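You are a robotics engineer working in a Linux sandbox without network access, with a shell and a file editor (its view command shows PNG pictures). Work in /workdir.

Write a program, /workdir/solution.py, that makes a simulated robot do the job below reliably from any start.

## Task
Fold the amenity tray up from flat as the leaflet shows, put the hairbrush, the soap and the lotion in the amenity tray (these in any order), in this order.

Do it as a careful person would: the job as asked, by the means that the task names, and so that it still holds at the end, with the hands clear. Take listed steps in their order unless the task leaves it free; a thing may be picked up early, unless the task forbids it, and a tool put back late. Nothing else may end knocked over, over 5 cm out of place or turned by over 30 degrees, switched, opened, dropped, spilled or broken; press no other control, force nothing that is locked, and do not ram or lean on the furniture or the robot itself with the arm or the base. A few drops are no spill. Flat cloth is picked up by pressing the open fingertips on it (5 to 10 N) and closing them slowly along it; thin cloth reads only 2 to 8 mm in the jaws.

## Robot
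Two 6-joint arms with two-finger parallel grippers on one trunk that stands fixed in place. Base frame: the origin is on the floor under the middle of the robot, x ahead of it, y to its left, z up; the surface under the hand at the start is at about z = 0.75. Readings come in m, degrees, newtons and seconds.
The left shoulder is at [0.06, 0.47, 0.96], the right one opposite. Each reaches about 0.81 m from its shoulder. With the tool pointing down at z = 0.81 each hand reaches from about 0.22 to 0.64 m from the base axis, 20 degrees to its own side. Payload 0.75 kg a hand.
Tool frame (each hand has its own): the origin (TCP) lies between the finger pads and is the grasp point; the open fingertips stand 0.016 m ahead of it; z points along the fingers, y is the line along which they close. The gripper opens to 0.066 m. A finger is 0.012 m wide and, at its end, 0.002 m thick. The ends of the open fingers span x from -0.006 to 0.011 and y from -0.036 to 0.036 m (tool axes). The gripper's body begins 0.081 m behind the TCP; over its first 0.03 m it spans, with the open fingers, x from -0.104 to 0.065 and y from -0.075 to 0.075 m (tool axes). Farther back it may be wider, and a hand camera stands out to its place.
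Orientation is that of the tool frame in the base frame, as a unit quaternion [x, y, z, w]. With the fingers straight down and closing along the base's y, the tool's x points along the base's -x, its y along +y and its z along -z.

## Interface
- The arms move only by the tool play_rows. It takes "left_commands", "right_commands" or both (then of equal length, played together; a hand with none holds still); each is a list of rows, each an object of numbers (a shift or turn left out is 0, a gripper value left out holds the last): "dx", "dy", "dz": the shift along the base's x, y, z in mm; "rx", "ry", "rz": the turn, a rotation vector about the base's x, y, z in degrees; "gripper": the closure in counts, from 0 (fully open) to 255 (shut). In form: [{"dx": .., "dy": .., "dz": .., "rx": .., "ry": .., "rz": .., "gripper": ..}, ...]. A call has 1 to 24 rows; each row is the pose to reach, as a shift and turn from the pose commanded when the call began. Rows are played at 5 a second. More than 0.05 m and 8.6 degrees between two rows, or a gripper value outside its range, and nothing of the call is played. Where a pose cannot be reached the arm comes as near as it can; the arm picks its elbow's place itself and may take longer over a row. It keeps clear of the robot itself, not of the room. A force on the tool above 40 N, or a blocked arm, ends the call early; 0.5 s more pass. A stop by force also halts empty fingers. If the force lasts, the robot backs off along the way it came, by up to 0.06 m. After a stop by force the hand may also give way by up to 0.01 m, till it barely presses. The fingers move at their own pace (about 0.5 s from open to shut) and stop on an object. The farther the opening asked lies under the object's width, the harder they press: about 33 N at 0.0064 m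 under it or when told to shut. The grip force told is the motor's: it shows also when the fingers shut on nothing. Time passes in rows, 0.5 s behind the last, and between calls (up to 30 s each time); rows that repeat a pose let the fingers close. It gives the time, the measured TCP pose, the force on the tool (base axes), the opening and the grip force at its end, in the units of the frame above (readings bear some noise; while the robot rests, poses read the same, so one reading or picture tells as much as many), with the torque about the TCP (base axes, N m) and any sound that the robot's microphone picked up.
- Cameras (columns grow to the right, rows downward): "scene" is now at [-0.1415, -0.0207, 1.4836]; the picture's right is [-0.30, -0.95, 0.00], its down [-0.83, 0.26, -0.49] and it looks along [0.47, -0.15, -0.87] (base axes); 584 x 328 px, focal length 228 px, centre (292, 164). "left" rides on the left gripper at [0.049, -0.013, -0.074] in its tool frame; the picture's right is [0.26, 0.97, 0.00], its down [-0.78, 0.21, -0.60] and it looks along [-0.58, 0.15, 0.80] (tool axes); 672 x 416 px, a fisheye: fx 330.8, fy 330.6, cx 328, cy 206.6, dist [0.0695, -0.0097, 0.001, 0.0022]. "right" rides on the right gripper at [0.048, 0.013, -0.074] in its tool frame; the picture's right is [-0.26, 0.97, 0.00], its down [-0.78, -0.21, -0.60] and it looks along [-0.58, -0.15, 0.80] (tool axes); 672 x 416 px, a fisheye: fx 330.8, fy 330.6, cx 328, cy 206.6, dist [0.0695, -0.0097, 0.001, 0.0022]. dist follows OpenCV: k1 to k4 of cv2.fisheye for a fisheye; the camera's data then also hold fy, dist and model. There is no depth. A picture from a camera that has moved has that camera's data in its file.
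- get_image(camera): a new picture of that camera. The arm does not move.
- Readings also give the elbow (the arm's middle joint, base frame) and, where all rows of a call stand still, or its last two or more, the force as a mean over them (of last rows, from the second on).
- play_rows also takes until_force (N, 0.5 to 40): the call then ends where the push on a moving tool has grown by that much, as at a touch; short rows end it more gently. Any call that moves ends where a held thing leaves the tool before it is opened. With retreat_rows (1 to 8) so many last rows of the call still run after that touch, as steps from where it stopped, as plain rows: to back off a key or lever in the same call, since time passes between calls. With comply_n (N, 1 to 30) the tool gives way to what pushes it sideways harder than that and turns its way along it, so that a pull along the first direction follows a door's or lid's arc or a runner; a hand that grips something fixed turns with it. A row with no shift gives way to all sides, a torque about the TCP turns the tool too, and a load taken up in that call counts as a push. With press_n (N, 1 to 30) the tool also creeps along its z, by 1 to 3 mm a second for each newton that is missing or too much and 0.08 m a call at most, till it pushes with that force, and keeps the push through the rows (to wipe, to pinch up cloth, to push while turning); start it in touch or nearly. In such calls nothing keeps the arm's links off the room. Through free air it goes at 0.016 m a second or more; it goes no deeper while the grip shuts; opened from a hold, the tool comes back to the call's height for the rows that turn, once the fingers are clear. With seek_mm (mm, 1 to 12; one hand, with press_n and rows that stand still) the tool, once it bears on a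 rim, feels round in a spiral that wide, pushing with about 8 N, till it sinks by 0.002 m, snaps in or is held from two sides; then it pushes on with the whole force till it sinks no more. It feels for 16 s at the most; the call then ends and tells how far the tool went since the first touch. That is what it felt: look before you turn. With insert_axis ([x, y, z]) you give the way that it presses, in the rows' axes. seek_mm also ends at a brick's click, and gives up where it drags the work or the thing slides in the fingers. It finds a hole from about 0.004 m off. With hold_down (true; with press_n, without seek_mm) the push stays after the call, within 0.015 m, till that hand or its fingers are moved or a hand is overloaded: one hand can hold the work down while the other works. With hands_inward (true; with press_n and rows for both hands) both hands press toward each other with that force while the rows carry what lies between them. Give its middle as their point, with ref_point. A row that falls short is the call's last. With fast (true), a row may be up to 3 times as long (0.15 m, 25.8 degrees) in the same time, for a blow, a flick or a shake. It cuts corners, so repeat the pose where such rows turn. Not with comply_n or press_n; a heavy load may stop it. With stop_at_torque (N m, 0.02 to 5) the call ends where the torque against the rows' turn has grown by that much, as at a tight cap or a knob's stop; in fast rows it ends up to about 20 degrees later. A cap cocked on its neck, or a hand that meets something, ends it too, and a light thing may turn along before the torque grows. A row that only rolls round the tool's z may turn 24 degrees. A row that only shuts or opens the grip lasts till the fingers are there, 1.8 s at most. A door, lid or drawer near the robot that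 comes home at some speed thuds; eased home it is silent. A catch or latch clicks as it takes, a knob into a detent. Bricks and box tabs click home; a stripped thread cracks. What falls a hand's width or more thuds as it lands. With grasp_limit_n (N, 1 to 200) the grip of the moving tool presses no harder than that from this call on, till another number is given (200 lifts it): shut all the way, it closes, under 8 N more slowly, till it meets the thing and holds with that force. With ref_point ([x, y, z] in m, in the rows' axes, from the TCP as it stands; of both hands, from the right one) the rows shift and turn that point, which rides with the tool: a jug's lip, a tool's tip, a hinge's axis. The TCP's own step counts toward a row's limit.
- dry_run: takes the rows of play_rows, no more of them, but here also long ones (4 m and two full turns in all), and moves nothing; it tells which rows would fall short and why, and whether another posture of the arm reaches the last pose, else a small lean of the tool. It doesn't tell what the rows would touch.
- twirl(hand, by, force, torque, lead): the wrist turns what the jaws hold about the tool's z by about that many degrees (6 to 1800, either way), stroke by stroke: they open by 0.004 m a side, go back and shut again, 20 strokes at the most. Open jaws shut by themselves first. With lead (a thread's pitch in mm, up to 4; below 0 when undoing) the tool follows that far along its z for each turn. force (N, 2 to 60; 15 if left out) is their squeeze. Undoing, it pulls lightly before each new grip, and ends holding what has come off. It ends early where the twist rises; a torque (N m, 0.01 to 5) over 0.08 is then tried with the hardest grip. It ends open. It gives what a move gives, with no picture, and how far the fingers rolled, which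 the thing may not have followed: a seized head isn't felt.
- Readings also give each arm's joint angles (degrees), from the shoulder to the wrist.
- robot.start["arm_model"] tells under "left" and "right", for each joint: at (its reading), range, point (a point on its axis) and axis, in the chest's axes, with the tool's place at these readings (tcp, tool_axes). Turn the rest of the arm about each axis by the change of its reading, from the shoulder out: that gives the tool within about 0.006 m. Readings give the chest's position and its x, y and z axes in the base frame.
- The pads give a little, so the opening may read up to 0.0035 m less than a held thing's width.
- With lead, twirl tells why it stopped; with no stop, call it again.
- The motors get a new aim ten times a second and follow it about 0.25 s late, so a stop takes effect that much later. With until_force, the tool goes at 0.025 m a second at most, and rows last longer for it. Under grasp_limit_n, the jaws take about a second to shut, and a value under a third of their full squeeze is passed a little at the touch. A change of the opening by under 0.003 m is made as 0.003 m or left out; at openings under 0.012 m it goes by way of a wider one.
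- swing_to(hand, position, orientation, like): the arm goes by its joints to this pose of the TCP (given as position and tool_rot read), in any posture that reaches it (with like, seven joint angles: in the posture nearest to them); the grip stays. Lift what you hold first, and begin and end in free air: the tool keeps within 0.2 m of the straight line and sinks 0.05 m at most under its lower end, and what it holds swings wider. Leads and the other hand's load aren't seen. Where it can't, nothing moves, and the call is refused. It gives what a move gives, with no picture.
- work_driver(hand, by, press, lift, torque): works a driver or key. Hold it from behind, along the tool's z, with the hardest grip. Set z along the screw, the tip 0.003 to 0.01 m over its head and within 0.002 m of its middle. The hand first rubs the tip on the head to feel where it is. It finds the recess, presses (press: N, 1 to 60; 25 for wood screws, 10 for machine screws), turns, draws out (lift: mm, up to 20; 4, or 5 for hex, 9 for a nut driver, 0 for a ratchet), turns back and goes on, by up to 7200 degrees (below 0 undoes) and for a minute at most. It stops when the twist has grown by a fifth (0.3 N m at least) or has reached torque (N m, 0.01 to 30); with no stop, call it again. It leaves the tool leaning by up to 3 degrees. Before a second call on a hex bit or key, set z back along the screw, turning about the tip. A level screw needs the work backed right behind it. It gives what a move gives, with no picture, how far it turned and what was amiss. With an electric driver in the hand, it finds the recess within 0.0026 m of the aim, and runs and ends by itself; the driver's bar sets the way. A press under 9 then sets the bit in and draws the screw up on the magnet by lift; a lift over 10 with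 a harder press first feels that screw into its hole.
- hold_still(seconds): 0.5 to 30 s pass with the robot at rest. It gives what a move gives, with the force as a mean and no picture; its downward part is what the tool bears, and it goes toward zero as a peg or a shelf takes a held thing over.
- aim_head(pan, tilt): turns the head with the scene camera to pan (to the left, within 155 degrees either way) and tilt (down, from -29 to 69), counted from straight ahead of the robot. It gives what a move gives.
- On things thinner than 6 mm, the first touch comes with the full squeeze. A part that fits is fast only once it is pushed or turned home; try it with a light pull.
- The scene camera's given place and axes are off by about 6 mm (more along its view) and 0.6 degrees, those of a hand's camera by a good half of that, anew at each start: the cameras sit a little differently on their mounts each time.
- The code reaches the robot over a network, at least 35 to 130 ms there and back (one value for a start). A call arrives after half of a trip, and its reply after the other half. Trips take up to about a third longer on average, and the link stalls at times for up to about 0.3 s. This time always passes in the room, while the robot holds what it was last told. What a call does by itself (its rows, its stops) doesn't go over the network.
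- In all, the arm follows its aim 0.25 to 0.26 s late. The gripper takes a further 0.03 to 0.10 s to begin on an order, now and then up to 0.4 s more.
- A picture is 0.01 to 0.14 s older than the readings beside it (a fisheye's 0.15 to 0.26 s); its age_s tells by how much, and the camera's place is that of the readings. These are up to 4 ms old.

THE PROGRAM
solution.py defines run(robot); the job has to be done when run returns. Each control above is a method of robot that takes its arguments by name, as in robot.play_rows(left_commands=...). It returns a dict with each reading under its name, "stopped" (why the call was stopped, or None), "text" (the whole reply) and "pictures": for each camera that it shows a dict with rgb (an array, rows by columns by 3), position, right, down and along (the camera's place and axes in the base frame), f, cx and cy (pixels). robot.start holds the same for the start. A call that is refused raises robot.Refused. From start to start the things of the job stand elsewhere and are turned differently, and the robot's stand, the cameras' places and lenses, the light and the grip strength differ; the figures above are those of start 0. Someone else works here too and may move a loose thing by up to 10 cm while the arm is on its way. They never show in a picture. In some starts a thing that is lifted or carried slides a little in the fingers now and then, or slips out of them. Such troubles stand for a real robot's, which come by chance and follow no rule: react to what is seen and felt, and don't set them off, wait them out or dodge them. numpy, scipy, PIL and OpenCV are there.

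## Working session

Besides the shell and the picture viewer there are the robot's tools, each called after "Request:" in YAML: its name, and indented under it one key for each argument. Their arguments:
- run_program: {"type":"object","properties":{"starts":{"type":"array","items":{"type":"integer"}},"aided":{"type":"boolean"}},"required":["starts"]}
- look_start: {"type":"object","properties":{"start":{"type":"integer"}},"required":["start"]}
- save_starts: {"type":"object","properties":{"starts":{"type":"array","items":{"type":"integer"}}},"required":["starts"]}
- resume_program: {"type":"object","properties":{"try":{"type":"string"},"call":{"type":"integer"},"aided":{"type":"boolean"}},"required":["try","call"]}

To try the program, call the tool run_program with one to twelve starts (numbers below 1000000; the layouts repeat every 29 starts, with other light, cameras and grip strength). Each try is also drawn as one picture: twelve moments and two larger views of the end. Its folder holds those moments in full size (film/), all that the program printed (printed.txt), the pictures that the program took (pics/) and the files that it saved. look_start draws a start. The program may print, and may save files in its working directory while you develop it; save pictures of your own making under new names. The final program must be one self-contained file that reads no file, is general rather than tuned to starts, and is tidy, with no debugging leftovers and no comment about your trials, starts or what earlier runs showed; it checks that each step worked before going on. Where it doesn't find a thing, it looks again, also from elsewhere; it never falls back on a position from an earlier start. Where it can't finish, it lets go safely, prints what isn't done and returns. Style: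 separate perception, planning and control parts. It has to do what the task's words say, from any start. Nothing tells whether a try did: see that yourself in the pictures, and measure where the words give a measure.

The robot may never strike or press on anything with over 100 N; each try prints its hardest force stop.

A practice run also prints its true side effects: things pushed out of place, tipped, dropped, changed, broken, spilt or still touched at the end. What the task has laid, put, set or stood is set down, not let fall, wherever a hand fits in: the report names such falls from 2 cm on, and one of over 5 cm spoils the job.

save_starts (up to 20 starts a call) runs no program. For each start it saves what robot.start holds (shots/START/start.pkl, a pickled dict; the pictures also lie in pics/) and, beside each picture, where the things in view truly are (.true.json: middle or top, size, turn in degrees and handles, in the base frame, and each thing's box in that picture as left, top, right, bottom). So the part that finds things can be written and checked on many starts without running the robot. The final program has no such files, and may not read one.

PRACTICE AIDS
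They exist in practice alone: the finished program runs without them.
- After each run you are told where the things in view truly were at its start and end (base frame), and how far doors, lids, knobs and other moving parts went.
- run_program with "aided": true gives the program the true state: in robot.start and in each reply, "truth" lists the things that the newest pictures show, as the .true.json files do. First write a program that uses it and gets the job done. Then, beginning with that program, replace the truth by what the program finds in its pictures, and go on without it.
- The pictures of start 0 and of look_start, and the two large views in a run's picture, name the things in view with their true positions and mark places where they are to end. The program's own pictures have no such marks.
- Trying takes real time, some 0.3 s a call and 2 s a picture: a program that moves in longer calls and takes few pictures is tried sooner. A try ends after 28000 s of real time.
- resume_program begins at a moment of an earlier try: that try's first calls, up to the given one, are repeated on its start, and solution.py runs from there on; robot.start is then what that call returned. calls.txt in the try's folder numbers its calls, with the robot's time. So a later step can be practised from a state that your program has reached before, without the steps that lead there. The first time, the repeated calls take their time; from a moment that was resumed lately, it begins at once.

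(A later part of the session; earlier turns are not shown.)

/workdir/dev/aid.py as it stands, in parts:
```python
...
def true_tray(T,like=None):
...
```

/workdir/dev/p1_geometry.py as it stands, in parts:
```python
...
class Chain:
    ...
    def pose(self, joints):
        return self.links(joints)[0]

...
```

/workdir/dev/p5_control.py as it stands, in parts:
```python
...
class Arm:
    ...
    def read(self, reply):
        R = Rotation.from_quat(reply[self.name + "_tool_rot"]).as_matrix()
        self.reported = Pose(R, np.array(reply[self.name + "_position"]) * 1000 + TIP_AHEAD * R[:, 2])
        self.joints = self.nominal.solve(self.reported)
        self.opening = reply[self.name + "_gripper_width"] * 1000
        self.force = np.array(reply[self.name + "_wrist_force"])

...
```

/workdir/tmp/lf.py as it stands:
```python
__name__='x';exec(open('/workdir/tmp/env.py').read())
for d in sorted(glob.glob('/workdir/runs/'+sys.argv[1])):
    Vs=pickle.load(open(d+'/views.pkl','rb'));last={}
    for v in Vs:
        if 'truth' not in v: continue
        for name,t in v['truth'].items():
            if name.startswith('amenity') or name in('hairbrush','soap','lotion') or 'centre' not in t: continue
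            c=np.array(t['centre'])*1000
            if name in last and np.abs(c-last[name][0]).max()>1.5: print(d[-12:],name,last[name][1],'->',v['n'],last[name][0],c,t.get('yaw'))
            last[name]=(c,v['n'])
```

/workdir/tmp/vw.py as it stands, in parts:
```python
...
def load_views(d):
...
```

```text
truly, at the start (base frame, m): amenity tray middle [0.324, 0.033, 0.751], turned -127.0 degrees; hairbrush middle [0.351, -0.413, 0.768], turned 66.0 degrees; amenity tray inside top [0.327, 0.031, 0.753], turned -127.0 degrees; soap middle [0.259, -0.416, 0.769], turned 66.0 degrees; lotion middle [0.296, -0.334, 0.795], turned 66.0 degrees; amenity tray back wall middle [0.39, -0.017, 0.751], turned to -0.0 degrees (shut 90.0, open 0.0); amenity tray right back ear middle [0.316, -0.112, 0.751], turned to -0.0 degrees (shut 90.0, open 0.0); amenity tray right outer wall middle [0.25, -0.064, 0.751], turned to 0.0 degrees (shut 90.0, open 0.0); amenity tray front wall middle [0.258, 0.084, 0.751], turned to -0.0 degrees (shut 90.0, open 0.0); amenity tray right wall top middle [0.233, -0.086, 0.751], turned to -0.0 degrees (shut 90.0, open 0.0); amenity tray left back ear middle [0.462, 0.08, 0.751], turned to 0.0 degrees (shut 90.0, open 0.0); amenity tray left outer wall middle [0.399, 0.131, 0.751], turned to 0.0 degrees (shut 90.0, open 0.0); surface spray bottle trigger middle [0.47, -0.645, 0.93], turned to -0.0 degrees (shut 0.0, open 20.0); amenity tray right inner wall middle [0.217, -0.107, 0.751], turned to -0.0 degrees (shut 90.0, open 0.0); amenity tray right front ear middle [0.186, -0.013, 0.751], turned to -0.0 degrees (shut 90.0, open 0.0); amenity tray left wall top middle [0.415, 0.152, 0.751], turned to -0.0 degrees (shut 90.0, open 0.0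)
truly, at the end (base frame, m): amenity tray middle [0.345, -0.014, 0.751], turned 65.0 degrees; hairbrush middle [0.315, -0.013, 0.763], turned -115.0 degrees; amenity tray inside top [0.341, -0.012, 0.753], turned 65.0 degrees; soap middle [0.383, 0.009, 0.764], turned -23.0 degrees; lotion middle [0.342, -0.066, 0.79], turned -79.0 degrees; surface spray bottle trigger middle [0.47, -0.645, 0.93], turned to -0.0 degrees (shut 0.0, open 20.0); toiletries board middle [0.307, -0.394, 0.754], turned 66.0 degrees; surface spray bottle middle [0.5, -0.64, 0.862], turned 10.0 degrees; teaspoon middle [0.235, -0.66, 0.757], turned -82.0 degrees; folding leaflet middle [0.545, -0.34, 0.883], turned -90.0 degrees; sponge middle [0.325, -0.78, 0.766]; right desk drawer middle [0.366, -0.489, 0.628], slid to 0.0 (shut 0.0, open 0.36); coaster middle [0.235, -0.795, 0.753], turned -90.0 degrees; amenity tray left wall top middle [0.305, -0.1, 0.8], turned to 90.4 degrees (shut 90.0, open 0.0); amenity tray left outer wall middle [0.304, -0.103, 0.776], turned to 89.4 degrees (shut 90.0, open 0.0)
truly, parts that move: amenity tray back wall turns from 90 (shut) to 0 (open) degrees: -0 at the start, -0 to 148 on the way, 89.7 at the end; amenity tray right back ear turns from 90 (shut) to 0 (open) degrees: -0 at the start, -27.5 to 139.3 on the way, 89.5 at the end; amenity tray right outer wall turns from 90 (shut) to 0 (open) degrees: 0 at the start, -0.1 to 90.5 on the way, 89.4 at the end; amenity tray front wall turns from 90 (shut) to 0 (open) degrees: -0 at the start, -0 to 152.8 on the way, 89.4 at the end; amenity tray right wall top turns from 90 (shut) to 0 (open) degrees: -0 at the start, -0 to 98.4 on the way, 91.7 at the end; amenity tray left back ear turns from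 90 (shut) to 0 (open) degrees: 0 at the start, -27.5 to 144.6 on the way, 89.5 at the end; amenity tray left outer wall turns from 90 (shut) to 0 (open) degrees: 0 at the start, -0.1 to 90.5 on the way, 89.4 at the end; surface spray bottle trigger turns from 0 (shut) to 20 (open) degrees: -0 at the start, -0 to -0 on the way, -0 at the end

start 104: the program ran to its end; ended at 1522 s after 660 calls; force stops 0; side effects: none; picture: runs/086_start104/film.png
truly, at the start (base frame, m): amenity tray middle [0.396, 0.112, 0.751], turned 65.0 degrees; hairbrush middle [0.315, -0.233, 0.768], turned -72.0 degrees; amenity tray inside top [0.393, 0.114, 0.753], turned 65.0 degrees; soap middle [0.382, -0.169, 0.769], turned -72.0 degrees; lotion middle [0.41, -0.254, 0.795], turned -72.0 degrees; amenity tray back wall middle [0.321, 0.148, 0.751], turned to -0.0 degrees (shut 90.0, open 0.0); amenity tray left back ear middle [0.271, 0.039, 0.751], turned to 0.0 degrees (shut 90.0, open 0.0); amenity tray right back ear middle [0.374, 0.256, 0.751], turned to -0.0 degrees (shut 90.0, open 0.0); amenity tray left outer wall middle [0.344, 0.002, 0.751], turned to 0.0 degrees (shut 90.0, open 0.0); amenity tray right outer wall middle [0.449, 0.223, 0.751], turned to 0.0 degrees (shut 90.0, open 0.0); toiletries board middle [0.361, -0.218, 0.754], turned -72.0 degrees; amenity tray front wall middle [0.471, 0.077, 0.751], turned to -0.0 degrees (shut 90.0, open 0.0); amenity tray left wall top middle [0.332, -0.023, 0.751], turned to -0.0 degrees (shut 90.0, open 0.0); amenity tray left inner wall middle [0.32, -0.047, 0.751], turned to -0.0 degrees (shut 90.0, open 0.0); amenity tray right wall top middle [0.461, 0.248, 0.751], turned to -0.0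 degrees (shut 90.0, open 0.0); amenity tray left front ear middle [0.418, -0.032, 0.751], turned to -0.0 degrees (shut 90.0, open 0.0)
truly, at the end (base frame, m): amenity tray middle [0.343, -0.009, 0.751], turned -150.0 degrees; hairbrush middle [0.32, 0.011, 0.763], turned 30.0 degrees; amenity tray inside top [0.345, -0.012, 0.753], turned -150.0 degrees; soap middle [0.386, -0.011, 0.764], turned 120.0 degrees; lotion middle [0.316, -0.046, 0.79], turned 108.0 degrees; surface spray bottle trigger middle [0.52, -0.595, 0.93], turned to -0.0 degrees (shut 0.0, open 20.0); teaspoon middle [0.285, -0.61, 0.757], turned -82.0 degrees; surface spray bottle middle [0.55, -0.59, 0.862], turned 10.0 degrees; toiletries board middle [0.361, -0.218, 0.754], turned -72.0 degrees; sponge middle [0.375, -0.73, 0.766]; coaster middle [0.285, -0.745, 0.753], turned -90.0 degrees; folding leaflet middle [0.583, -0.287, 0.883], turned -93.0 degrees; right desk drawer middle [0.416, -0.439, 0.628], slid to 0.0 (shut 0.0, open 0.36)
truly, parts that move: amenity tray back wall turns from 90 (shut) to 0 (open) degrees: -0 at the start, -0 to 155.3 on the way, 89.4 at the end; amenity tray left back ear turns from 90 (shut) to 0 (open) degrees: 0 at the start, -62.2 to 145.1 on the way, 89.5 at the end; amenity tray right back ear turns from 90 (shut) to 0 (open) degrees: -0 at the start, -62.2 to 137.5 on the way, 89.5 at the end; amenity tray left outer wall turns from 90 (shut) to 0 (open) degrees: 0 at the start, -0.1 to 90.5 on the way, 89.4 at the end; amenity tray right outer wall turns from 90 (shut) to 0 (open) degrees: 0 at the start, -0.1 to 90.5 on the way, 89.4 at the end; amenity tray front wall turns from 90 (shut) to 0 (open) degrees: -0 at the start, -0 to 151.4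 on the way, 90 at the end; amenity tray left wall top turns from 90 (shut) to 0 (open) degrees: -0 at the start, -0 to 99.6 on the way, 90.3 at the end; amenity tray left inner wall turns from 90 (shut) to 0 (open) degrees: -0 at the start, -0 to 110.6 on the way, 88.8 at the end

start 105: the program ran to its end; ended at 1852 s after 804 calls; force stops 0; side effects: none; picture: runs/086_start105/film.png
truly, at the start (base frame, m): amenity tray middle [0.529, 0.222, 0.751], turned -86.0 degrees; hairbrush middle [0.5, -0.133, 0.768], turned 98.0 degrees; amenity tray inside top [0.533, 0.223, 0.753], turned -86.0 degrees; soap middle [0.424, -0.184, 0.769], turned 98.0 degrees; lotion middle [0.411, -0.095, 0.795], turned 98.0 degrees; toiletries board middle [0.453, -0.139, 0.754], turned 98.0 degrees; amenity tray front wall middle [0.446, 0.217, 0.751], turned to -0.0 degrees (shut 90.0, open 0.0); amenity tray right front ear middle [0.455, 0.097, 0.751], turned to 0.0 degrees (shut 90.0, open 0.0); amenity tray right inner wall middle [0.54, 0.046, 0.751], turned to -0.0 degrees (shut 90.0, open 0.0); amenity tray left front ear middle [0.439, 0.338, 0.751], turned to -0.0 degrees (shut 90.0, open 0.0); amenity tray right wall top middle [0.538, 0.073, 0.751], turned to -0.0 degrees (shut 90.0, open 0.0); amenity tray right outer wall middle [0.536, 0.1, 0.751], turned to 0.0 degrees (shut 90.0, open 0.0); amenity tray left outer wall middle [0.521, 0.345, 0.751], turned to 0.0 degrees (shut 90.0, open 0.0); amenity tray left wall top middle [0.519, 0.372, 0.751], turned to -0.0 degrees (shut 90.0, open 0.0); amenity tray back wall middle [0.612, 0.228, 0.751], turned to -0.0 degrees (shut 90.0, open 0.0); amenity tray right back ear middle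 [0.618, 0.107, 0.751], turned to -0.0 degrees (shut 90.0, open 0.0)
truly, at the end (base frame, m): amenity tray middle [0.404, 0.019, 0.751], turned 5.0 degrees; hairbrush middle [0.393, 0.043, 0.763], turned -175.0 degrees; amenity tray inside top [0.404, 0.023, 0.753], turned 5.0 degrees; soap middle [0.443, -0.001, 0.764], turned 95.0 degrees; lotion middle [0.365, -0.004, 0.79], turned -135.0 degrees; teaspoon middle [0.385, -0.56, 0.757], turned -82.0 degrees; coaster middle [0.385, -0.695, 0.753], turned -90.0 degrees; surface spray bottle trigger middle [0.62, -0.545, 0.93], turned to -0.0 degrees (shut 0.0, open 20.0); sponge middle [0.475, -0.68, 0.766]; surface spray bottle middle [0.65, -0.54, 0.862], turned 10.0 degrees
truly, parts that move: amenity tray front wall turns from 90 (shut) to 0 (open) degrees: -0 at the start, -0 to 159.4 on the way, 89.4 at the end; amenity tray right front ear turns from 90 (shut) to 0 (open) degrees: 0 at the start, -74.2 to 145.2 on the way, 89.5 at the end; amenity tray right inner wall turns from 90 (shut) to 0 (open) degrees: -0 at the start, -0 to 105.8 on the way, 88 at the end; amenity tray left front ear turns from 90 (shut) to 0 (open) degrees: -0 at the start, -74.2 to 140.1 on the way, 89.5 at the end; amenity tray right wall top turns from 90 (shut) to 0 (open) degrees: -0 at the start, -0 to 99.5 on the way, 91.2 at the end; amenity tray right outer wall turns from 90 (shut) to 0 (open) degrees: 0 at the start, -0.1 to 90.5 on the way, 89.4 at the end; amenity tray left outer wall turns from 90 (shut) to 0 (open) degrees: 0 at the start, -0.1 to 90.5 on the way, 89.4 at the end; amenity tray left wall top turns from 90 (shut) to 0 (open) degrees: -0 at the start, -0 to 99 on the way, 91.4 at the end

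start 109: the program ran to its end; ended at 1410 s after 642 calls; force stops 0; side effects: none; picture: runs/086_start109/film.png
truly, at the start (base frame, m): amenity tray middle [0.337, 0.013, 0.751], turned 85.0 degrees; hairbrush middle [0.303, -0.313, 0.768], turned -116.0 degrees; amenity tray inside top [0.333, 0.013, 0.753], turned 85.0 degrees; soap middle [0.395, -0.314, 0.769], turned -116.0 degrees; lotion middle [0.355, -0.394, 0.795], turned -116.0 degrees; toiletries board middle [0.346, -0.334, 0.754], turned -116.0 degrees; amenity tray front wall middle [0.42, 0.006, 0.751], turned to -0.0 degrees (shut 90.0, open 0.0); amenity tray back wall middle [0.255, 0.02, 0.751], turned to -0.0 degrees (shut 90.0, open 0.0); amenity tray right outer wall middle [0.347, 0.135, 0.751], turned to 0.0 degrees (shut 90.0, open 0.0); amenity tray right front ear middle [0.429, 0.127, 0.751], turned to 0.0 degrees (shut 90.0, open 0.0); amenity tray right wall top middle [0.349, 0.162, 0.751], turned to -0.0 degrees (shut 90.0, open 0.0); amenity tray left outer wall middle [0.328, -0.109, 0.751], turned to 0.0 degrees (shut 90.0, open 0.0); amenity tray right back ear middle [0.266, 0.14, 0.751], turned to -0.0 degrees (shut 90.0, open 0.0); amenity tray left front ear middle [0.409, -0.114, 0.751], turned to -0.0 degrees (shut 90.0, open 0.0); amenity tray right inner wall middle [0.352, 0.189, 0.751], turned to -0.0 degrees (shut 90.0, open 0.0); amenity tray left back ear middle [0.246, -0.101, 0.751], turned to 0.0 degrees (shut 90.0, open 0.0)
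truly, at the end (base frame, m): amenity tray middle [0.34, -0.011, 0.751], turned -114.0 degrees; hairbrush middle [0.308, -0.009, 0.763], turned 67.0 degrees; amenity tray inside top [0.343, -0.012, 0.753], turned -114.0 degrees; soap middle [0.377, 0.013, 0.764], turned 157.0 degrees; lotion middle [0.339, -0.056, 0.79], turned 130.0 degrees; surface spray bottle trigger middle [0.52, -0.595, 0.93], turned to -0.0 degrees (shut 0.0, open 20.0); toiletries board middle [0.346, -0.334, 0.754], turned -116.0 degrees; teaspoon middle [0.285, -0.61, 0.757], turned -82.0 degrees; surface spray bottle middle [0.55, -0.59, 0.862], turned 10.0 degrees; sponge middle [0.375, -0.73, 0.766]; coaster middle [0.285, -0.745, 0.753], turned -90.0 degrees; folding leaflet middle [0.571, -0.286, 0.883], turned -92.0 degrees; right desk drawer middle [0.416, -0.439, 0.628], slid to 0.0 (shut 0.0, open 0.36); amenity tray right wall top middle [0.302, -0.098, 0.8], turned to 89.4 degrees (shut 90.0, open 0.0); amenity tray right outer wall middle [0.3, -0.101, 0.776], turned to 89.4 degrees (shut 90.0, open 0.0)
truly, parts that move: amenity tray front wall turns from 90 (shut) to 0 (open) degrees: -0 at the start, -0 to 146 on the way, 89.8 at the end; amenity tray back wall turns from 90 (shut) to 0 (open) degrees: -0 at the start, -0 to 147.9 on the way, 89.4 at the end; amenity tray right outer wall turns from 90 (shut) to 0 (open) degrees: 0 at the start, -0.2 to 90.5 on the way, 89.4 at the end; amenity tray right front ear turns from 90 (shut) to 0 (open) degrees: 0 at the start, -27.7 to 145.6 on the way, 89.5 at the end; amenity tray right wall top turns from 90 (shut) to 0 (open) degrees: -0 at the start, -0 to 99.1 on the way, 89.4 at the end; amenity tray left outer wall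 turns from 90 (shut) to 0 (open) degrees: 0 at the start, -0.1 to 90.5 on the way, 89.4 at the end; amenity tray right back ear turns from 90 (shut) to 0 (open) degrees: -0 at the start, -27.5 to 138 on the way, 89.5 at the end; amenity tray left front ear turns from 90 (shut) to 0 (open) degrees: -0 at the start, -27.7 to 138.8 on the way, 89.5 at the end

start 110: the program ran to its end; ended at 1632 s after 727 calls; force stops 0; side effects: none; picture: runs/086_start110/film.png
truly, at the start (base frame, m): amenity tray middle [0.445, 0.144, 0.751], turned -90.0 degrees; hairbrush middle [0.329, -0.225, 0.768], turned -66.0 degrees; amenity tray inside top [0.449, 0.144, 0.753], turned -90.0 degrees; soap middle [0.388, -0.154, 0.769], turned -66.0 degrees; lotion middle [0.425, -0.236, 0.795], turned -66.0 degrees; toiletries board middle [0.373, -0.205, 0.754], turned -66.0 degrees; folding leaflet middle [0.595, -0.29, 0.883], turned -90.0 degrees; amenity tray right inner wall middle [0.445, -0.032, 0.751], turned to -0.0 degrees (shut 90.0, open 0.0); amenity tray right wall top middle [0.445, -0.005, 0.751], turned to -0.0 degrees (shut 90.0, open 0.0); amenity tray right front ear middle [0.363, 0.024, 0.751], turned to 0.0 degrees (shut 90.0, open 0.0); amenity tray right outer wall middle [0.445, 0.022, 0.751], turned to 0.0 degrees (shut 90.0, open 0.0); amenity tray front wall middle [0.362, 0.145, 0.751], turned to -0.0 degrees (shut 90.0, open 0.0); amenity tray right back ear middle [0.527, 0.023, 0.751], turned to -0.0 degrees (shut 90.0, open 0.0); amenity tray left front ear middle [0.364, 0.265, 0.751], turned to -0.0 degrees (shut 90.0, open 0.0); amenity tray left outer wall middle [0.446, 0.267, 0.751], turned to 0.0 degrees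 (shut 90.0, open 0.0); amenity tray left wall top middle [0.446, 0.294, 0.751], turned to -0.0 degrees (shut 90.0, open 0.0)
truly, at the end (base frame, m): amenity tray middle [0.338, -0.008, 0.751], turned 42.0 degrees; hairbrush middle [0.313, 0.007, 0.763], turned -138.0 degrees; amenity tray inside top [0.336, -0.005, 0.753], turned 42.0 degrees; soap middle [0.382, -0.001, 0.764], turned 132.0 degrees; lotion middle [0.322, -0.05, 0.79], turned 127.0 degrees; surface spray bottle trigger middle [0.52, -0.595, 0.93], turned to -0.0 degrees (shut 0.0, open 20.0); teaspoon middle [0.285, -0.61, 0.757], turned -82.0 degrees; surface spray bottle middle [0.55, -0.59, 0.862], turned 10.0 degrees; sponge middle [0.375, -0.73, 0.766]; coaster middle [0.285, -0.745, 0.753], turned -90.0 degrees; toiletries board middle [0.373, -0.205, 0.754], turned -66.0 degrees; folding leaflet middle [0.595, -0.29, 0.883], turned -90.0 degrees; right desk drawer middle [0.416, -0.439, 0.628], slid to 0.0 (shut 0.0, open 0.36)
truly, parts that move: amenity tray right inner wall turns from 90 (shut) to 0 (open) degrees: -0 at the start, -0 to 107.1 on the way, 88.4 at the end; amenity tray right wall top turns from 90 (shut) to 0 (open) degrees: -0 at the start, -0 to 98.8 on the way, 90.8 at the end; amenity tray right front ear turns from 90 (shut) to 0 (open) degrees: 0 at the start, -27.8 to 146 on the way, 89.5 at the end; amenity tray right outer wall turns from 90 (shut) to 0 (open) degrees: 0 at the start, -0.1 to 90.5 on the way, 89.4 at the end; amenity tray front wall turns from 90 (shut) to 0 (open) degrees: -0 at the start, -0 to 148.4 on the way, 89.4 at the end; amenity tray right back ear turns from 90 (shut) to 0 (open) degrees: -0 at the start, -37.1 to 137.9 on the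 way, 89.5 at the end; amenity tray left front ear turns from 90 (shut) to 0 (open) degrees: -0 at the start, -27.8 to 138.6 on the way, 89.5 at the end; amenity tray left outer wall turns from 90 (shut) to 0 (open) degrees: 0 at the start, -0.1 to 90.5 on the way, 89.4 at the end

start 111: the program ran to its end; ended at 1509 s after 668 calls; force stops 0; side effects: none; picture: runs/086_start111/film.png
truly, at the start (base frame, m): amenity tray middle [0.463, 0.127, 0.751], turned 79.0 degrees; hairbrush middle [0.379, -0.295, 0.768], turned -105.0 degrees; amenity tray inside top [0.459, 0.128, 0.753], turned 79.0 degrees; soap middle [0.47, -0.277, 0.769], turned -105.0 degrees; lotion middle [0.447, -0.364, 0.795], turned -105.0 degrees; amenity tray back wall middle [0.381, 0.142, 0.751], turned to -0.0 degrees (shut 90.0, open 0.0); amenity tray left back ear middle [0.36, 0.024, 0.751], turned to 0.0 degrees (shut 90.0, open 0.0); toiletries board middle [0.426, -0.307, 0.754], turned -105.0 degrees; amenity tray right back ear middle [0.405, 0.261, 0.751], turned to -0.0 degrees (shut 90.0, open 0.0); amenity tray left outer wall middle [0.44, 0.007, 0.751], turned to 0.0 degrees (shut 90.0, open 0.0); amenity tray left wall top middle [0.435, -0.02, 0.751], turned to -0.0 degrees (shut 90.0, open 0.0); amenity tray right outer wall middle [0.486, 0.247, 0.751], turned to 0.0 degrees (shut 90.0, open 0.0); amenity tray left inner wall middle [0.43, -0.047, 0.751], turned to -0.0 degrees (shut 90.0, open 0.0); amenity tray front wall middle [0.545, 0.111, 0.751], turned to -0.0 degrees (shut 90.0, open 0.0); amenity tray right wall top middle [0.491, 0.274, 0.751], turned to -0.0 degrees (shut 90.0, open 0.0); amenity tray left front ear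 middle [0.521, -0.007, 0.751], turned to -0.0 degrees (shut 90.0, open 0.0)
truly, at the end (base frame, m): amenity tray middle [0.364, -0.025, 0.751], turned -90.0 degrees; hairbrush middle [0.336, -0.035, 0.763], turned 90.0 degrees; amenity tray inside top [0.368, -0.025, 0.753], turned -90.0 degrees; soap middle [0.385, 0.009, 0.764], turned 180.0 degrees; lotion middle [0.381, -0.068, 0.79], turned 134.0 degrees; teaspoon middle [0.335, -0.66, 0.757], turned -82.0 degrees; toiletries board middle [0.426, -0.307, 0.754], turned -105.0 degrees; surface spray bottle trigger middle [0.57, -0.645, 0.93], turned to -0.0 degrees (shut 0.0, open 20.0); folding leaflet middle [0.637, -0.375, 0.883], turned -88.0 degrees; surface spray bottle middle [0.6, -0.64, 0.862], turned 10.0 degrees; amenity tray right wall top middle [0.364, -0.121, 0.799], turned to 91.4 degrees (shut 90.0, open 0.0); coaster middle [0.335, -0.795, 0.753], turned -90.0 degrees; sponge middle [0.425, -0.78, 0.766]; amenity tray right front ear middle [0.33, -0.12, 0.774], turned to 89.5 degrees (shut 90.0, open 0.0); amenity tray right outer wall middle [0.364, -0.124, 0.776], turned to 89.4 degrees (shut 90.0, open 0.0); amenity tray right inner wall middle [0.364, -0.117, 0.776], turned to 87.7 degrees (shut 90.0, open 0.0)
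truly, parts that move: amenity tray back wall turns from 90 (shut) to 0 (open) degrees: -0 at the start, -0 to 153.3 on the way, 89.4 at the end; amenity tray left back ear turns from 90 (shut) to 0 (open) degrees: 0 at the start, -55.6 to 144.6 on the way, 89.5 at the end; amenity tray right back ear turns from 90 (shut) to 0 (open) degrees: -0 at the start, -55.6 to 138.1 on the way, 89.5 at the end; amenity tray left outer wall turns from 90 (shut) to 0 (open) degrees: 0 at the start, -0.1 to 90.5 on the way, 89.4 at the end; amenity tray left wall top turns from 90 (shut) to 0 (open) degrees: -0 at the start, -0 to 99.7 on the way, 91.5 at the end; amenity tray right outer wall turns from 90 (shut) to 0 (open) degrees: 0 at the start, -0.1 to 90.5 on the way, 89.4 at the end; amenity tray left inner wall turns from 90 (shut) to 0 (open) degrees: -0 at the start, -0 to 105.7 on the way, 87.6 at the end; amenity tray front wall turns from 90 (shut) to 0 (open) degrees: -0 at the start, -0 to 142.8 on the way, 89.9 at the end

start 113: the program ran to its end; ended at 1932 s after 833 calls; force stops 0; side effects: none; picture: runs/086_start113/film.png
truly, at the start (base frame, m): amenity tray middle [0.353, 0.073, 0.751], turned 38.0 degrees; hairbrush middle [0.298, -0.278, 0.768], turned -175.0 degrees; amenity tray inside top [0.351, 0.076, 0.753], turned 38.0 degrees; soap middle [0.346, -0.357, 0.769], turned -175.0 degrees; lotion middle [0.256, -0.366, 0.795], turned -175.0 degrees; folding leaflet middle [0.511, -0.376, 0.883], turned -91.0 degrees; surface spray bottle trigger middle [0.47, -0.645, 0.93], turned to -0.0 degrees (shut 0.0, open 20.0); amenity tray front wall middle [0.404, 0.007, 0.751], turned to -0.0 degrees (shut 90.0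, open 0.0); amenity tray back wall middle [0.302, 0.139, 0.751], turned to -0.0 degrees (shut 90.0, open 0.0); amenity tray left outer wall middle [0.256, -0.002, 0.751], turned to 0.0 degrees (shut 90.0, open 0.0); amenity tray right outer wall middle [0.45, 0.148, 0.751], turned to 0.0 degrees (shut 90.0, open 0.0); amenity tray left front ear middle [0.307, -0.065, 0.751], turned to -0.0 degrees (shut 90.0, open 0.0); amenity tray left back ear middle [0.208, 0.064, 0.751], turned to 0.0 degrees (shut 90.0, open 0.0); amenity tray left wall top middle [0.234, -0.019, 0.751], turned to -0.0 degrees (shut 90.0, open 0.0); toiletries board middle [0.303, -0.326, 0.754], turned -175.0 degrees; amenity tray right front ear middle [0.498, 0.082, 0.751], turned to 0.0 degrees (shut 90.0, open 0.0)
truly, at the end (base frame, m): amenity tray middle [0.336, -0.013, 0.751], turned -113.0 degrees; hairbrush middle [0.306, -0.008, 0.763], turned -113.0 degrees; amenity tray inside top [0.34, -0.015, 0.753], turned -113.0 degrees; soap middle [0.37, 0.01, 0.764], turned -22.0 degrees; lotion middle [0.333, -0.066, 0.79], turned 41.0 degrees; surface spray bottle trigger middle [0.47, -0.645, 0.93], turned to -0.0 degrees (shut 0.0, open 20.0); toiletries board middle [0.303, -0.326, 0.754], turned -175.0 degrees; folding leaflet middle [0.511, -0.376, 0.883], turned -91.0 degrees; teaspoon middle [0.235, -0.66, 0.757], turned -82.0 degrees; surface spray bottle middle [0.5, -0.64, 0.862], turned 10.0 degrees; sponge middle [0.325, -0.78, 0.766]; right desk drawer middle [0.366, -0.489, 0.628], slid to 0.0 (shut 0.0, open 0.36); coaster middle [0.235, -0.795, 0.753], turned -90.0 degrees; amenity tray right wall top middle [0.298, -0.101, 0.799], turned to 91.7 degrees (shut 90.0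, open 0.0); amenity tray right outer wall middle [0.297, -0.104, 0.776], turned to 89.4 degrees (shut 90.0, open 0.0)
truly, parts that move: surface spray bottle trigger turns from 0 (shut) to 20 (open) degrees: -0 at the start, -0 to -0 on the way, -0 at the end; amenity tray front wall turns from 90 (shut) to 0 (open) degrees: -0 at the start, -0 to 153.7 on the way, 89.9 at the end; amenity tray back wall turns from 90 (shut) to 0 (open) degrees: -0 at the start, -0 to 159.7 on the way, 89.4 at the end; amenity tray left outer wall turns from 90 (shut) to 0 (open) degrees: 0 at the start, -0.1 to 90.5 on the way, 89.4 at the end; amenity tray right outer wall turns from 90 (shut) to 0 (open) degrees: 0 at the start, -0.1 to 90.5 on the way, 89.4 at the end; amenity tray left front ear turns from 90 (shut) to 0 (open) degrees: -0 at the start, -55.8 to 138 on the way, 89.5 at the end; amenity tray left back ear turns from 90 (shut) to 0 (open) degrees: 0 at the start, -69.1 to 144.5 on the way, 89.5 at the end; amenity tray left wall top turns from 90 (shut) to 0 (open) degrees: -0 at the start, -0 to 99.7 on the way, 91.5 at the end

start 114: the program ran to its end; ended at 1654 s after 765 calls; force stops 0; side effects: none; picture: runs/086_start114/film.png
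truly, at the start (base frame, m): amenity tray middle [0.31, 0.128, 0.751], turned 117.0 degrees; hairbrush middle [0.346, -0.247, 0.768], turned 75.0 degrees; amenity tray inside top [0.307, 0.126, 0.753], turned 117.0 degrees; soap middle [0.255, -0.264, 0.769], turned 75.0 degrees; lotion middle [0.279, -0.177, 0.795], turned 75.0 degrees; amenity tray front wall middle [0.385, 0.165, 0.751], turned to -0.0 degrees (shut 90.0, open 0.0); amenity tray left front ear middle [0.438, 0.057, 0.751], turned to -0.0 degrees (shut 90.0, open 0.0); amenity tray left outer wall middle [0.366, 0.018, 0.751], turned to 0.0 degrees (shut 90.0, open 0.0); amenity tray right front ear middle [0.329, 0.272, 0.751], turned to 0.0 degrees (shut 90.0, open 0.0); amenity tray left wall top middle [0.378, -0.006, 0.751], turned to -0.0 degrees (shut 90.0, open 0.0); amenity tray right outer wall middle [0.255, 0.237, 0.751], turned to 0.0 degrees (shut 90.0, open 0.0); amenity tray back wall middle [0.236, 0.09, 0.751], turned to -0.0 degrees (shut 90.0, open 0.0); amenity tray left inner wall middle [0.39, -0.03, 0.751], turned to -0.0 degrees (shut 90.0, open 0.0); folding leaflet middle [0.519, -0.264, 0.883], turned -88.0 degrees; amenity tray right wall top middle [0.243, 0.262, 0.751], turned to -0.0 degrees (shut 90.0, open 0.0); amenity tray left back ear middle [0.292, -0.017, 0.751], turned to 0.0 degrees (shut 90.0, open 0.0)
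truly, at the end (base frame, m): amenity tray middle [0.342, -0.009, 0.751], turned -106.0 degrees; hairbrush middle [0.311, -0.013, 0.763], turned -106.0 degrees; amenity tray inside top [0.346, -0.01, 0.753], turned -106.0 degrees; soap middle [0.372, 0.015, 0.764], turned 164.0 degrees; lotion middle [0.35, -0.056, 0.79], turned -92.0 degrees; surface spray bottle trigger middle [0.47, -0.545, 0.93], turned to -0.0 degrees (shut 0.0, open 20.0); teaspoon middle [0.235, -0.56, 0.757], turned -82.0 degrees; surface spray bottle middle [0.5, -0.54, 0.862], turned 10.0 degrees; sponge middle [0.325, -0.68, 0.766]; coaster middle [0.235, -0.695, 0.753], turned -90.0 degrees; toiletries board middle [0.299, -0.234, 0.754], turned 75.0 degrees; folding leaflet middle [0.531, -0.278, 0.883], turned -89.0 degrees; kettle cord middle [0.531, -0.648, 0.762]; kettle plug middle [0.508, -0.702, 0.783], turned -90.0 degrees; right desk drawer middle [0.366, -0.389, 0.628], slid to 0.0 (shut 0.0, open 0.36); amenity tray right wall top middle [0.316, -0.101, 0.8], turned to 90.5 degrees (shut 90.0, open 0.0)
truly, parts that move: amenity tray front wall turns from 90 (shut) to 0 (open) degrees: -0 at the start, -0 to 147.1 on the way, 90 at the end; amenity tray left front ear turns from 90 (shut) to 0 (open) degrees: -0 at the start, -28.1 to 137.5 on the way, 89.5 at the end; amenity tray left outer wall turns from 90 (shut) to 0 (open) degrees: 0 at the start, -0.1 to 90.5 on the way, 89.4 at the end; amenity tray right front ear turns from 90 (shut) to 0 (open) degrees: 0 at the start, -28.1 to 146.1 on the way, 89.5 at the end; amenity tray left wall top turns from 90 (shut) to 0 (open) degrees: -0 at the start, -0 to 99.5 on the way, 91.6 at the end; amenity tray right outer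 wall turns from 90 (shut) to 0 (open) degrees: 0 at the start, -0.1 to 90.5 on the way, 89.4 at the end; amenity tray back wall turns from 90 (shut) to 0 (open) degrees: -0 at the start, -0 to 143.4 on the way, 89.4 at the end; amenity tray left inner wall turns from 90 (shut) to 0 (open) degrees: -0 at the start, -0 to 106.8 on the way, 87.5 at the end

start 115: the program ran to its end; ended at 1476 s after 631 calls; force stops 0; side effects: none; picture: runs/086_start115/film.png
truly, at the start (base frame, m): amenity tray middle [0.442, 0.222, 0.751], turned 82.0 degrees; hairbrush middle [0.387, -0.279, 0.768], turned -25.0 degrees; amenity tray inside top [0.438, 0.222, 0.753], turned 82.0 degrees; soap middle [0.386, -0.187, 0.769], turned -25.0 degrees; lotion middle [0.467, -0.225, 0.795], turned -25.0 degrees; amenity tray back wall middle [0.359, 0.234, 0.751], turned to -0.0 degrees (shut 90.0, open 0.0); amenity tray front wall middle [0.524, 0.209, 0.751], turned to -0.0 degrees (shut 90.0, open 0.0); amenity tray right outer wall middle [0.46, 0.343, 0.751], turned to 0.0 degrees (shut 90.0, open 0.0); amenity tray right back ear middle [0.379, 0.353, 0.751], turned to -0.0 degrees (shut 90.0, open 0.0); amenity tray left outer wall middle [0.424, 0.1, 0.751], turned to 0.0 degrees (shut 90.0, open 0.0); amenity tray left back ear middle [0.343, 0.114, 0.751], turned to 0.0 degrees (shut 90.0, open 0.0); amenity tray right wall top middle [0.464, 0.37, 0.751], turned to -0.0 degrees (shut 90.0, open 0.0); amenity tray right front ear middle [0.54, 0.329, 0.751], turned to 0.0 degrees (shut 90.0, open 0.0); amenity tray left wall top middle [0.42, 0.073, 0.751], turned to -0.0 degrees (shut 90.0, open 0.0); amenity tray left front ear middle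 [0.505, 0.09, 0.751], turned to -0.0 degrees (shut 90.0, open 0.0); amenity tray right inner wall middle [0.468, 0.396, 0.751], turned to -0.0 degrees (shut 90.0, open 0.0)
truly, at the end (base frame, m): amenity tray middle [0.361, -0.009, 0.751], turned -90.0 degrees; hairbrush middle [0.331, -0.019, 0.763], turned -89.0 degrees; amenity tray inside top [0.365, -0.009, 0.753], turned -90.0 degrees; soap middle [0.384, 0.026, 0.764], turned 1.0 degrees; lotion middle [0.379, -0.052, 0.79], turned -145.0 degrees; teaspoon middle [0.335, -0.56, 0.757], turned -82.0 degrees; surface spray bottle trigger middle [0.57, -0.545, 0.93], turned to -0.0 degrees (shut 0.0, open 20.0); coaster middle [0.335, -0.695, 0.753], turned -90.0 degrees; sponge middle [0.425, -0.68, 0.766]; toiletries board middle [0.407, -0.236, 0.754], turned -25.0 degrees; surface spray bottle middle [0.6, -0.54, 0.862], turned 10.0 degrees; amenity tray right wall top middle [0.361, -0.105, 0.799], turned to 91.5 degrees (shut 90.0, open 0.0); amenity tray right front ear middle [0.328, -0.105, 0.774], turned to 89.5 degrees (shut 90.0, open 0.0)
truly, parts that move: amenity tray back wall turns from 90 (shut) to 0 (open) degrees: -0 at the start, -0 to 148.4 on the way, 89.4 at the end; amenity tray front wall turns from 90 (shut) to 0 (open) degrees: -0 at the start, -0 to 147.2 on the way, 90 at the end; amenity tray right outer wall turns from 90 (shut) to 0 (open) degrees: 0 at the start, -0.1 to 90.5 on the way, 89.4 at the end; amenity tray right back ear turns from 90 (shut) to 0 (open) degrees: -0 at the start, -27.8 to 138 on the way, 89.5 at the end; amenity tray left outer wall turns from 90 (shut) to 0 (open) degrees: 0 at the start, -0.1 to 90.5 on the way, 89.4 at the end; amenity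 tray left back ear turns from 90 (shut) to 0 (open) degrees: 0 at the start, -27.8 to 145.8 on the way, 89.5 at the end; amenity tray right wall top turns from 90 (shut) to 0 (open) degrees: -0 at the start, -0 to 98.1 on the way, 91.5 at the end; amenity tray right front ear turns from 90 (shut) to 0 (open) degrees: 0 at the start, -25.2 to 142.2 on the way, 89.5 at the end
```

```bash
cd /workdir; for d in runs/086_start*; do echo "== $d $(grep -c 'stroke at' $d/log.txt) strokes $(grep -c '^drag' $d/log.txt) drags; $(grep -o 'PACKED\|NOT DONE.*' $d/log.txt)"; grep '!!\|doubt\|>> .' $d/log.txt | grep -v "left the tool" | cut -c1-200 | head -8; done; python3 tmp/lf.py '086_start*'
```

```text
== runs/086_start104 12 strokes 1 drags; PACKED
== runs/086_start105 12 strokes 1 drags; PACKED
#63 !! calibrate the flat tray was moved while it was being measured
#124 !! calibrate the flat tray was moved while it was being measured
== runs/086_start109 10 strokes 1 drags; PACKED
== runs/086_start110 13 strokes 0 drags; PACKED
#607 doubt soap  err [40.1 25.9  0. ] -0.9 at [ 345.  -182.3  769. ]
#607 !! doubt the soap has moved
#607 !! confirm_item the soap has moved
#607 !! pick_up the soap has moved
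#607 !! advance the soap has moved
== runs/086_start111 11 strokes 1 drags; PACKED
== runs/086_start113 17 strokes 2 drags; PACKED
#677 doubt hairbrush  err [ 2.9 29.6  1.5] -0.4 at [ 300.  -307.1  768. ]
#677 !! doubt the hairbrush has moved
#677 !! confirm_item the hairbrush has moved
#677 !! pick_up the hairbrush has moved
#677 !! advance the hairbrush has moved
== runs/086_start114 15 strokes 2 drags; PACKED
== runs/086_start115 11 strokes 0 drags; PACKED
== runs/086_start89 11 strokes 0 drags; PACKED
== runs/086_start93 11 strokes 0 drags; PACKED
  #109 stopped in row 13 (left hand): the force on the tool passed its limit at 40 N (the readings are from after the stop); the commanded pose is now the measured one >> stopped in row 13 (left hand)
== runs/086_start96 12 strokes 1 drags; PACKED
  #177 stopped in row 21 (left hand): the force on the tool passed its limit at 40 N (the readings are from after the stop); the commanded pose is now the measured one >> stopped in row 21 (left hand)
== runs/086_start98 16 strokes 2 drags; PACKED
  #178 stopped in row 1 (left hand): the force on the tool passed its limit at 40 N (the readings are from after the stop); the commanded pose is now the measured one >> stopped in row 1 (left hand): 
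#178 !! stroke a move was stopped (stopped in row 1 (left hand): the force on the tool passed its limit at 40 N (the readings are from after the stop); the commanded pose is now the measured one)
#178 !! raise_walls a move was stopped (stopped in row 1 (left hand): the force on the tool passed its limit at 40 N (the readings are from after the stop); the commanded pose is now the measured one)
086_start114 folding leaflet 84 -> 590 [ 519. -264.  883.] [ 531. -278.  883.] -89.0
```

```bash
cd /workdir; head -14 runs/086_start105/log.txt | cut -c1-160; python3 - <<'E'
__name__='x';exec(open('/workdir/tmp/vw.py').read())
V,F=load_views('/workdir/runs/086_start105')
for f in F:
    if f['fit'][0] in V and V[f['fit'][0]].cam=='scene' and isinstance(f['result'],Tray) and f['fit'][0]<200:
        t=true_tray(V[f['fit'][0]].truth)
        print(f['fit'],f['result'].pose.p,round(f['result'].pose.yaw,1),'%.3f'%f['wrong'],t.pose.p,round(t.pose.yaw,1))
E
echo; grep -v "^  #" runs/086_start114/log.txt | sed -n '1,/WALLS/p' | cut -c1-110 | tail -38; echo; sed -n '/#1[5-7][0-9] /p' runs/086_start98/log.txt | cut -c1-150
```

```text
#63 !! calibrate the flat tray was moved while it was being measured
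#124 !! calibrate the flat tray was moved while it was being measured
gauge [1.9 9.9 0.8]
head err [ 1.9 -9.5  0. ] front 327.3
left [-0.8  0.4 -0.  -0.6  0.8 -0.3] [ 5.1 -2.5 -6.2 -0.3 -0.6  0.2]
right [ 0.5 -0.2  0.1  1.6 -3.4 -2.8] [-1.1 -0.3 -0.7  0.1 -0.4  0.2]
#197 item lotion 0.000 0.000 0.000 err [ 0.3 -0.8 -0. ] 0.0 at [417.4 -86.7 795. ]
#214 sight 0.000 0.000 err [ 0.7 -0.1] 0.1 T [481.5 238.5 -86.0] W 0,0 |  W 0,0
drag [20]  #214 tip 41,-67,121 e -0,-0,1 F -3,-3,-0 w 66.0/66 G 0  W 0,0 slid -1,0 
#225 stroke at [ 0. 59.] 0 from 0.0 to 0.0
#234 sight 0.000 0.000 err [0.6 0.2] 0.0 T [476.9 237.6 -85.8] W 10,0 |  W 9,0
#245 stroke at [-30. -59.] 0 from 0.0 to 0.0
#255 sight 0.000 0.000 err [0.7 0.1] 0.1 T [479.9 237.6 -86.1] W 10,10 |  W 8,11
#266 stroke at [ 0. 59.] 0 from 8.5 to 71.3
[7] [532.5 223.  750. ] -86.1 0.000 [528.8 222.4 750. ] -86.3
[63] [535.5 224.2 750. ] -86.8 0.000 [528.8 222.4 750. ] -86.3
[68] [532.3 222.7 750. ] -86.1 0.000 [528.8 222.4 750. ] -86.3
[124] [535.7 223.9 750. ] -86.8 0.001 [528.8 222.4 750. ] -86.3
[129] [532.6 222.8 750. ] -86.1 0.000 [528.8 222.4 750. ] -86.3
[185] [530.1 222.4 750. ] -86.6 0.000 [528.8 222.4 750. ] -86.3

no fit 24 0.000 0.000 0.000
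no fit 44 0.000 0.000 0.000
gauge [-2.1 -0.2 -0.7]
head err [-3.1  5.   0. ] front 214.5
left [ 0.8  0.1  0.2 -1.1 -0.4  4.2] [ 2.4 -1.1  0.8 -0.2 -0.   0.2]
right [-1.8  0.3 -1.   2.9  4.2 -0.6] [ 3.9 -0.4  1.5  0.1 -0.3 -0. ]
#81 item lotion 1.000 0.000 0.000 err [-0.1  0.   1.4] 0.0 at [ 273.  -176.7  795. ]
#97 sight 0.000 0.000 err [-0.5  0. ] -0.0 T [336.0 123.3 -65.4] W 0,0 |  W 0,0
drag [20]  #97 tip -17,-68,127 e 1,1,-1 F -4,-0,-0 w 66.0/66 G 0  W 0,0 slid 1,-0 
#108 stroke at [ 0. 59.] 0 from 0.0 to 0.0
#117 sight 0.000 0.000 err [-0.3 -0.1] 0.2 T [336.2 123.3 -65.4] W 0,0 |  W 0,0
#128 stroke at [ 0. 59.] 0 from 0.0 to 0.0
#137 sight 0.000 0.000 err [-0.3 -0.2] -0.0 T [332.4 121.7 -65.0] W 7,0 |  W 6,0
#148 stroke at [ 60. -59.] 0 from 0.0 to 0.0
#157 sight 0.000 0.000 err [ 0.1 -0.3] -0.1 T [332.7 121.0 -64.9] W 7,0 |  W 6,0
#168 stroke at [ 60. -59.] 0 from 0.0 to 0.0
#177 sight 0.000 0.000 err [-0.4 -0.2] -0.1 T [333.7 120.5 -64.4] W 7,8 |  W 6,7
#188 stroke at [ 0. 59.] 0 from 6.0 to 68.4
#197 sight 0.000 0.000 err [ 0.  -0.2] 0.0 T [320.1 115.2 -64.7] W 22,8 |  W 21,7
#210 sight 0.000 0.000 err [-0.8  0.1] 0.2 T [346.5 112.2 -68.1] W 22,8 |  W 21,7
drag [20]  #210 tip -12,-70,128 e -0,-1,0 F -4,-2,0 w 66.0/66 G 0  W 22,8 slid 1,-0 
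#221 stroke at [ 60. -59.] -10 from 6.5 to 68.3
#230 sight 0.000 0.000 err [0.1 0.2] 0.1 T [356.5 116.5 -65.8] W 22,25 |  W 21,25
#241 stroke at [ 0. 59.] 0 from 20.8 to 83.4
#250 sight 0.000 0.000 err [ 0.1 -0.4] -0.1 T [349.0 114.1 -65.7] W 38,25 |  W 37,26
#261 stroke at [ 30. -59.] 0 from 25.5 to 75.1
#270 sight 0.000 0.000 err [-0.2 -0.4] 0.1 T [350.7 113.4 -65.7] W 38,37 |  W 36,37
#282 stroke at [ 0. 59.] 0 from 36.2 to 131.0
#291 sight 0.000 0.000 err [-0.2 -0.1] 0.1 T [346.5 111.3 -65.6] W 80,37 |  W 80,37 +(e -2,0 o 0,0,0)
#302 stroke at [ 30. -59.] 0 from 36.7 to 118.2
#311 sight 0.000 0.000 err [-0.1 -0.1] 0.1 T [350.9 112.2 -65.5] W 80,69 |  W 79,70 +(e -2,0 o 0,0,0)
#322 stroke at [ 30. -59.] 0 from 70.1 to 150.0
#331 sight 0.000 0.000 err [-0.1  0.9] 0.1 T [354.1 114.2 -65.5] W 80,86 |  W 81,85 +(e -2,-1 o 0,0,0)
#343 stroke at [ 0. 59.] 0 from 81.1 to 150.0
#353 sight 0.000 0.000 err [-0.2  0.2] 0.0 T [341.4 107.4 -65.7] W 85,86 |  W 85,86
#364 stroke at [ 0. 59.] 0 from 85.0 to 156.0
#373 sight 0.000 0.000 err [ 0. -1.] 0.0 T [329.3 101.6 -64.4] W 88,86 +(e -14,-1 o 0,nan,nan) -(e -14,-1 o 0,
WALLS

#158 stroke at [60. 59.] 0 from 7.3 to 7.3
#167 sight 0.000 0.000 err [-1.5  0.7] 0.3 T [315.4 124.2 51.2] W 10,10 |  W 9,7
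  #178 stopped in row 1 (left hand): the force on the tool passed its limit at 40 N (the readings are from after the stop); the commanded pose is now 
#178 !! stroke a move was stopped (stopped in row 1 (left hand): the force on the tool passed its limit at 40 N (the readings are from after the stop)
#178 !! raise_walls a move was stopped (stopped in row 1 (left hand): the force on the tool passed its limit at 40 N (the readings are from after the 
```

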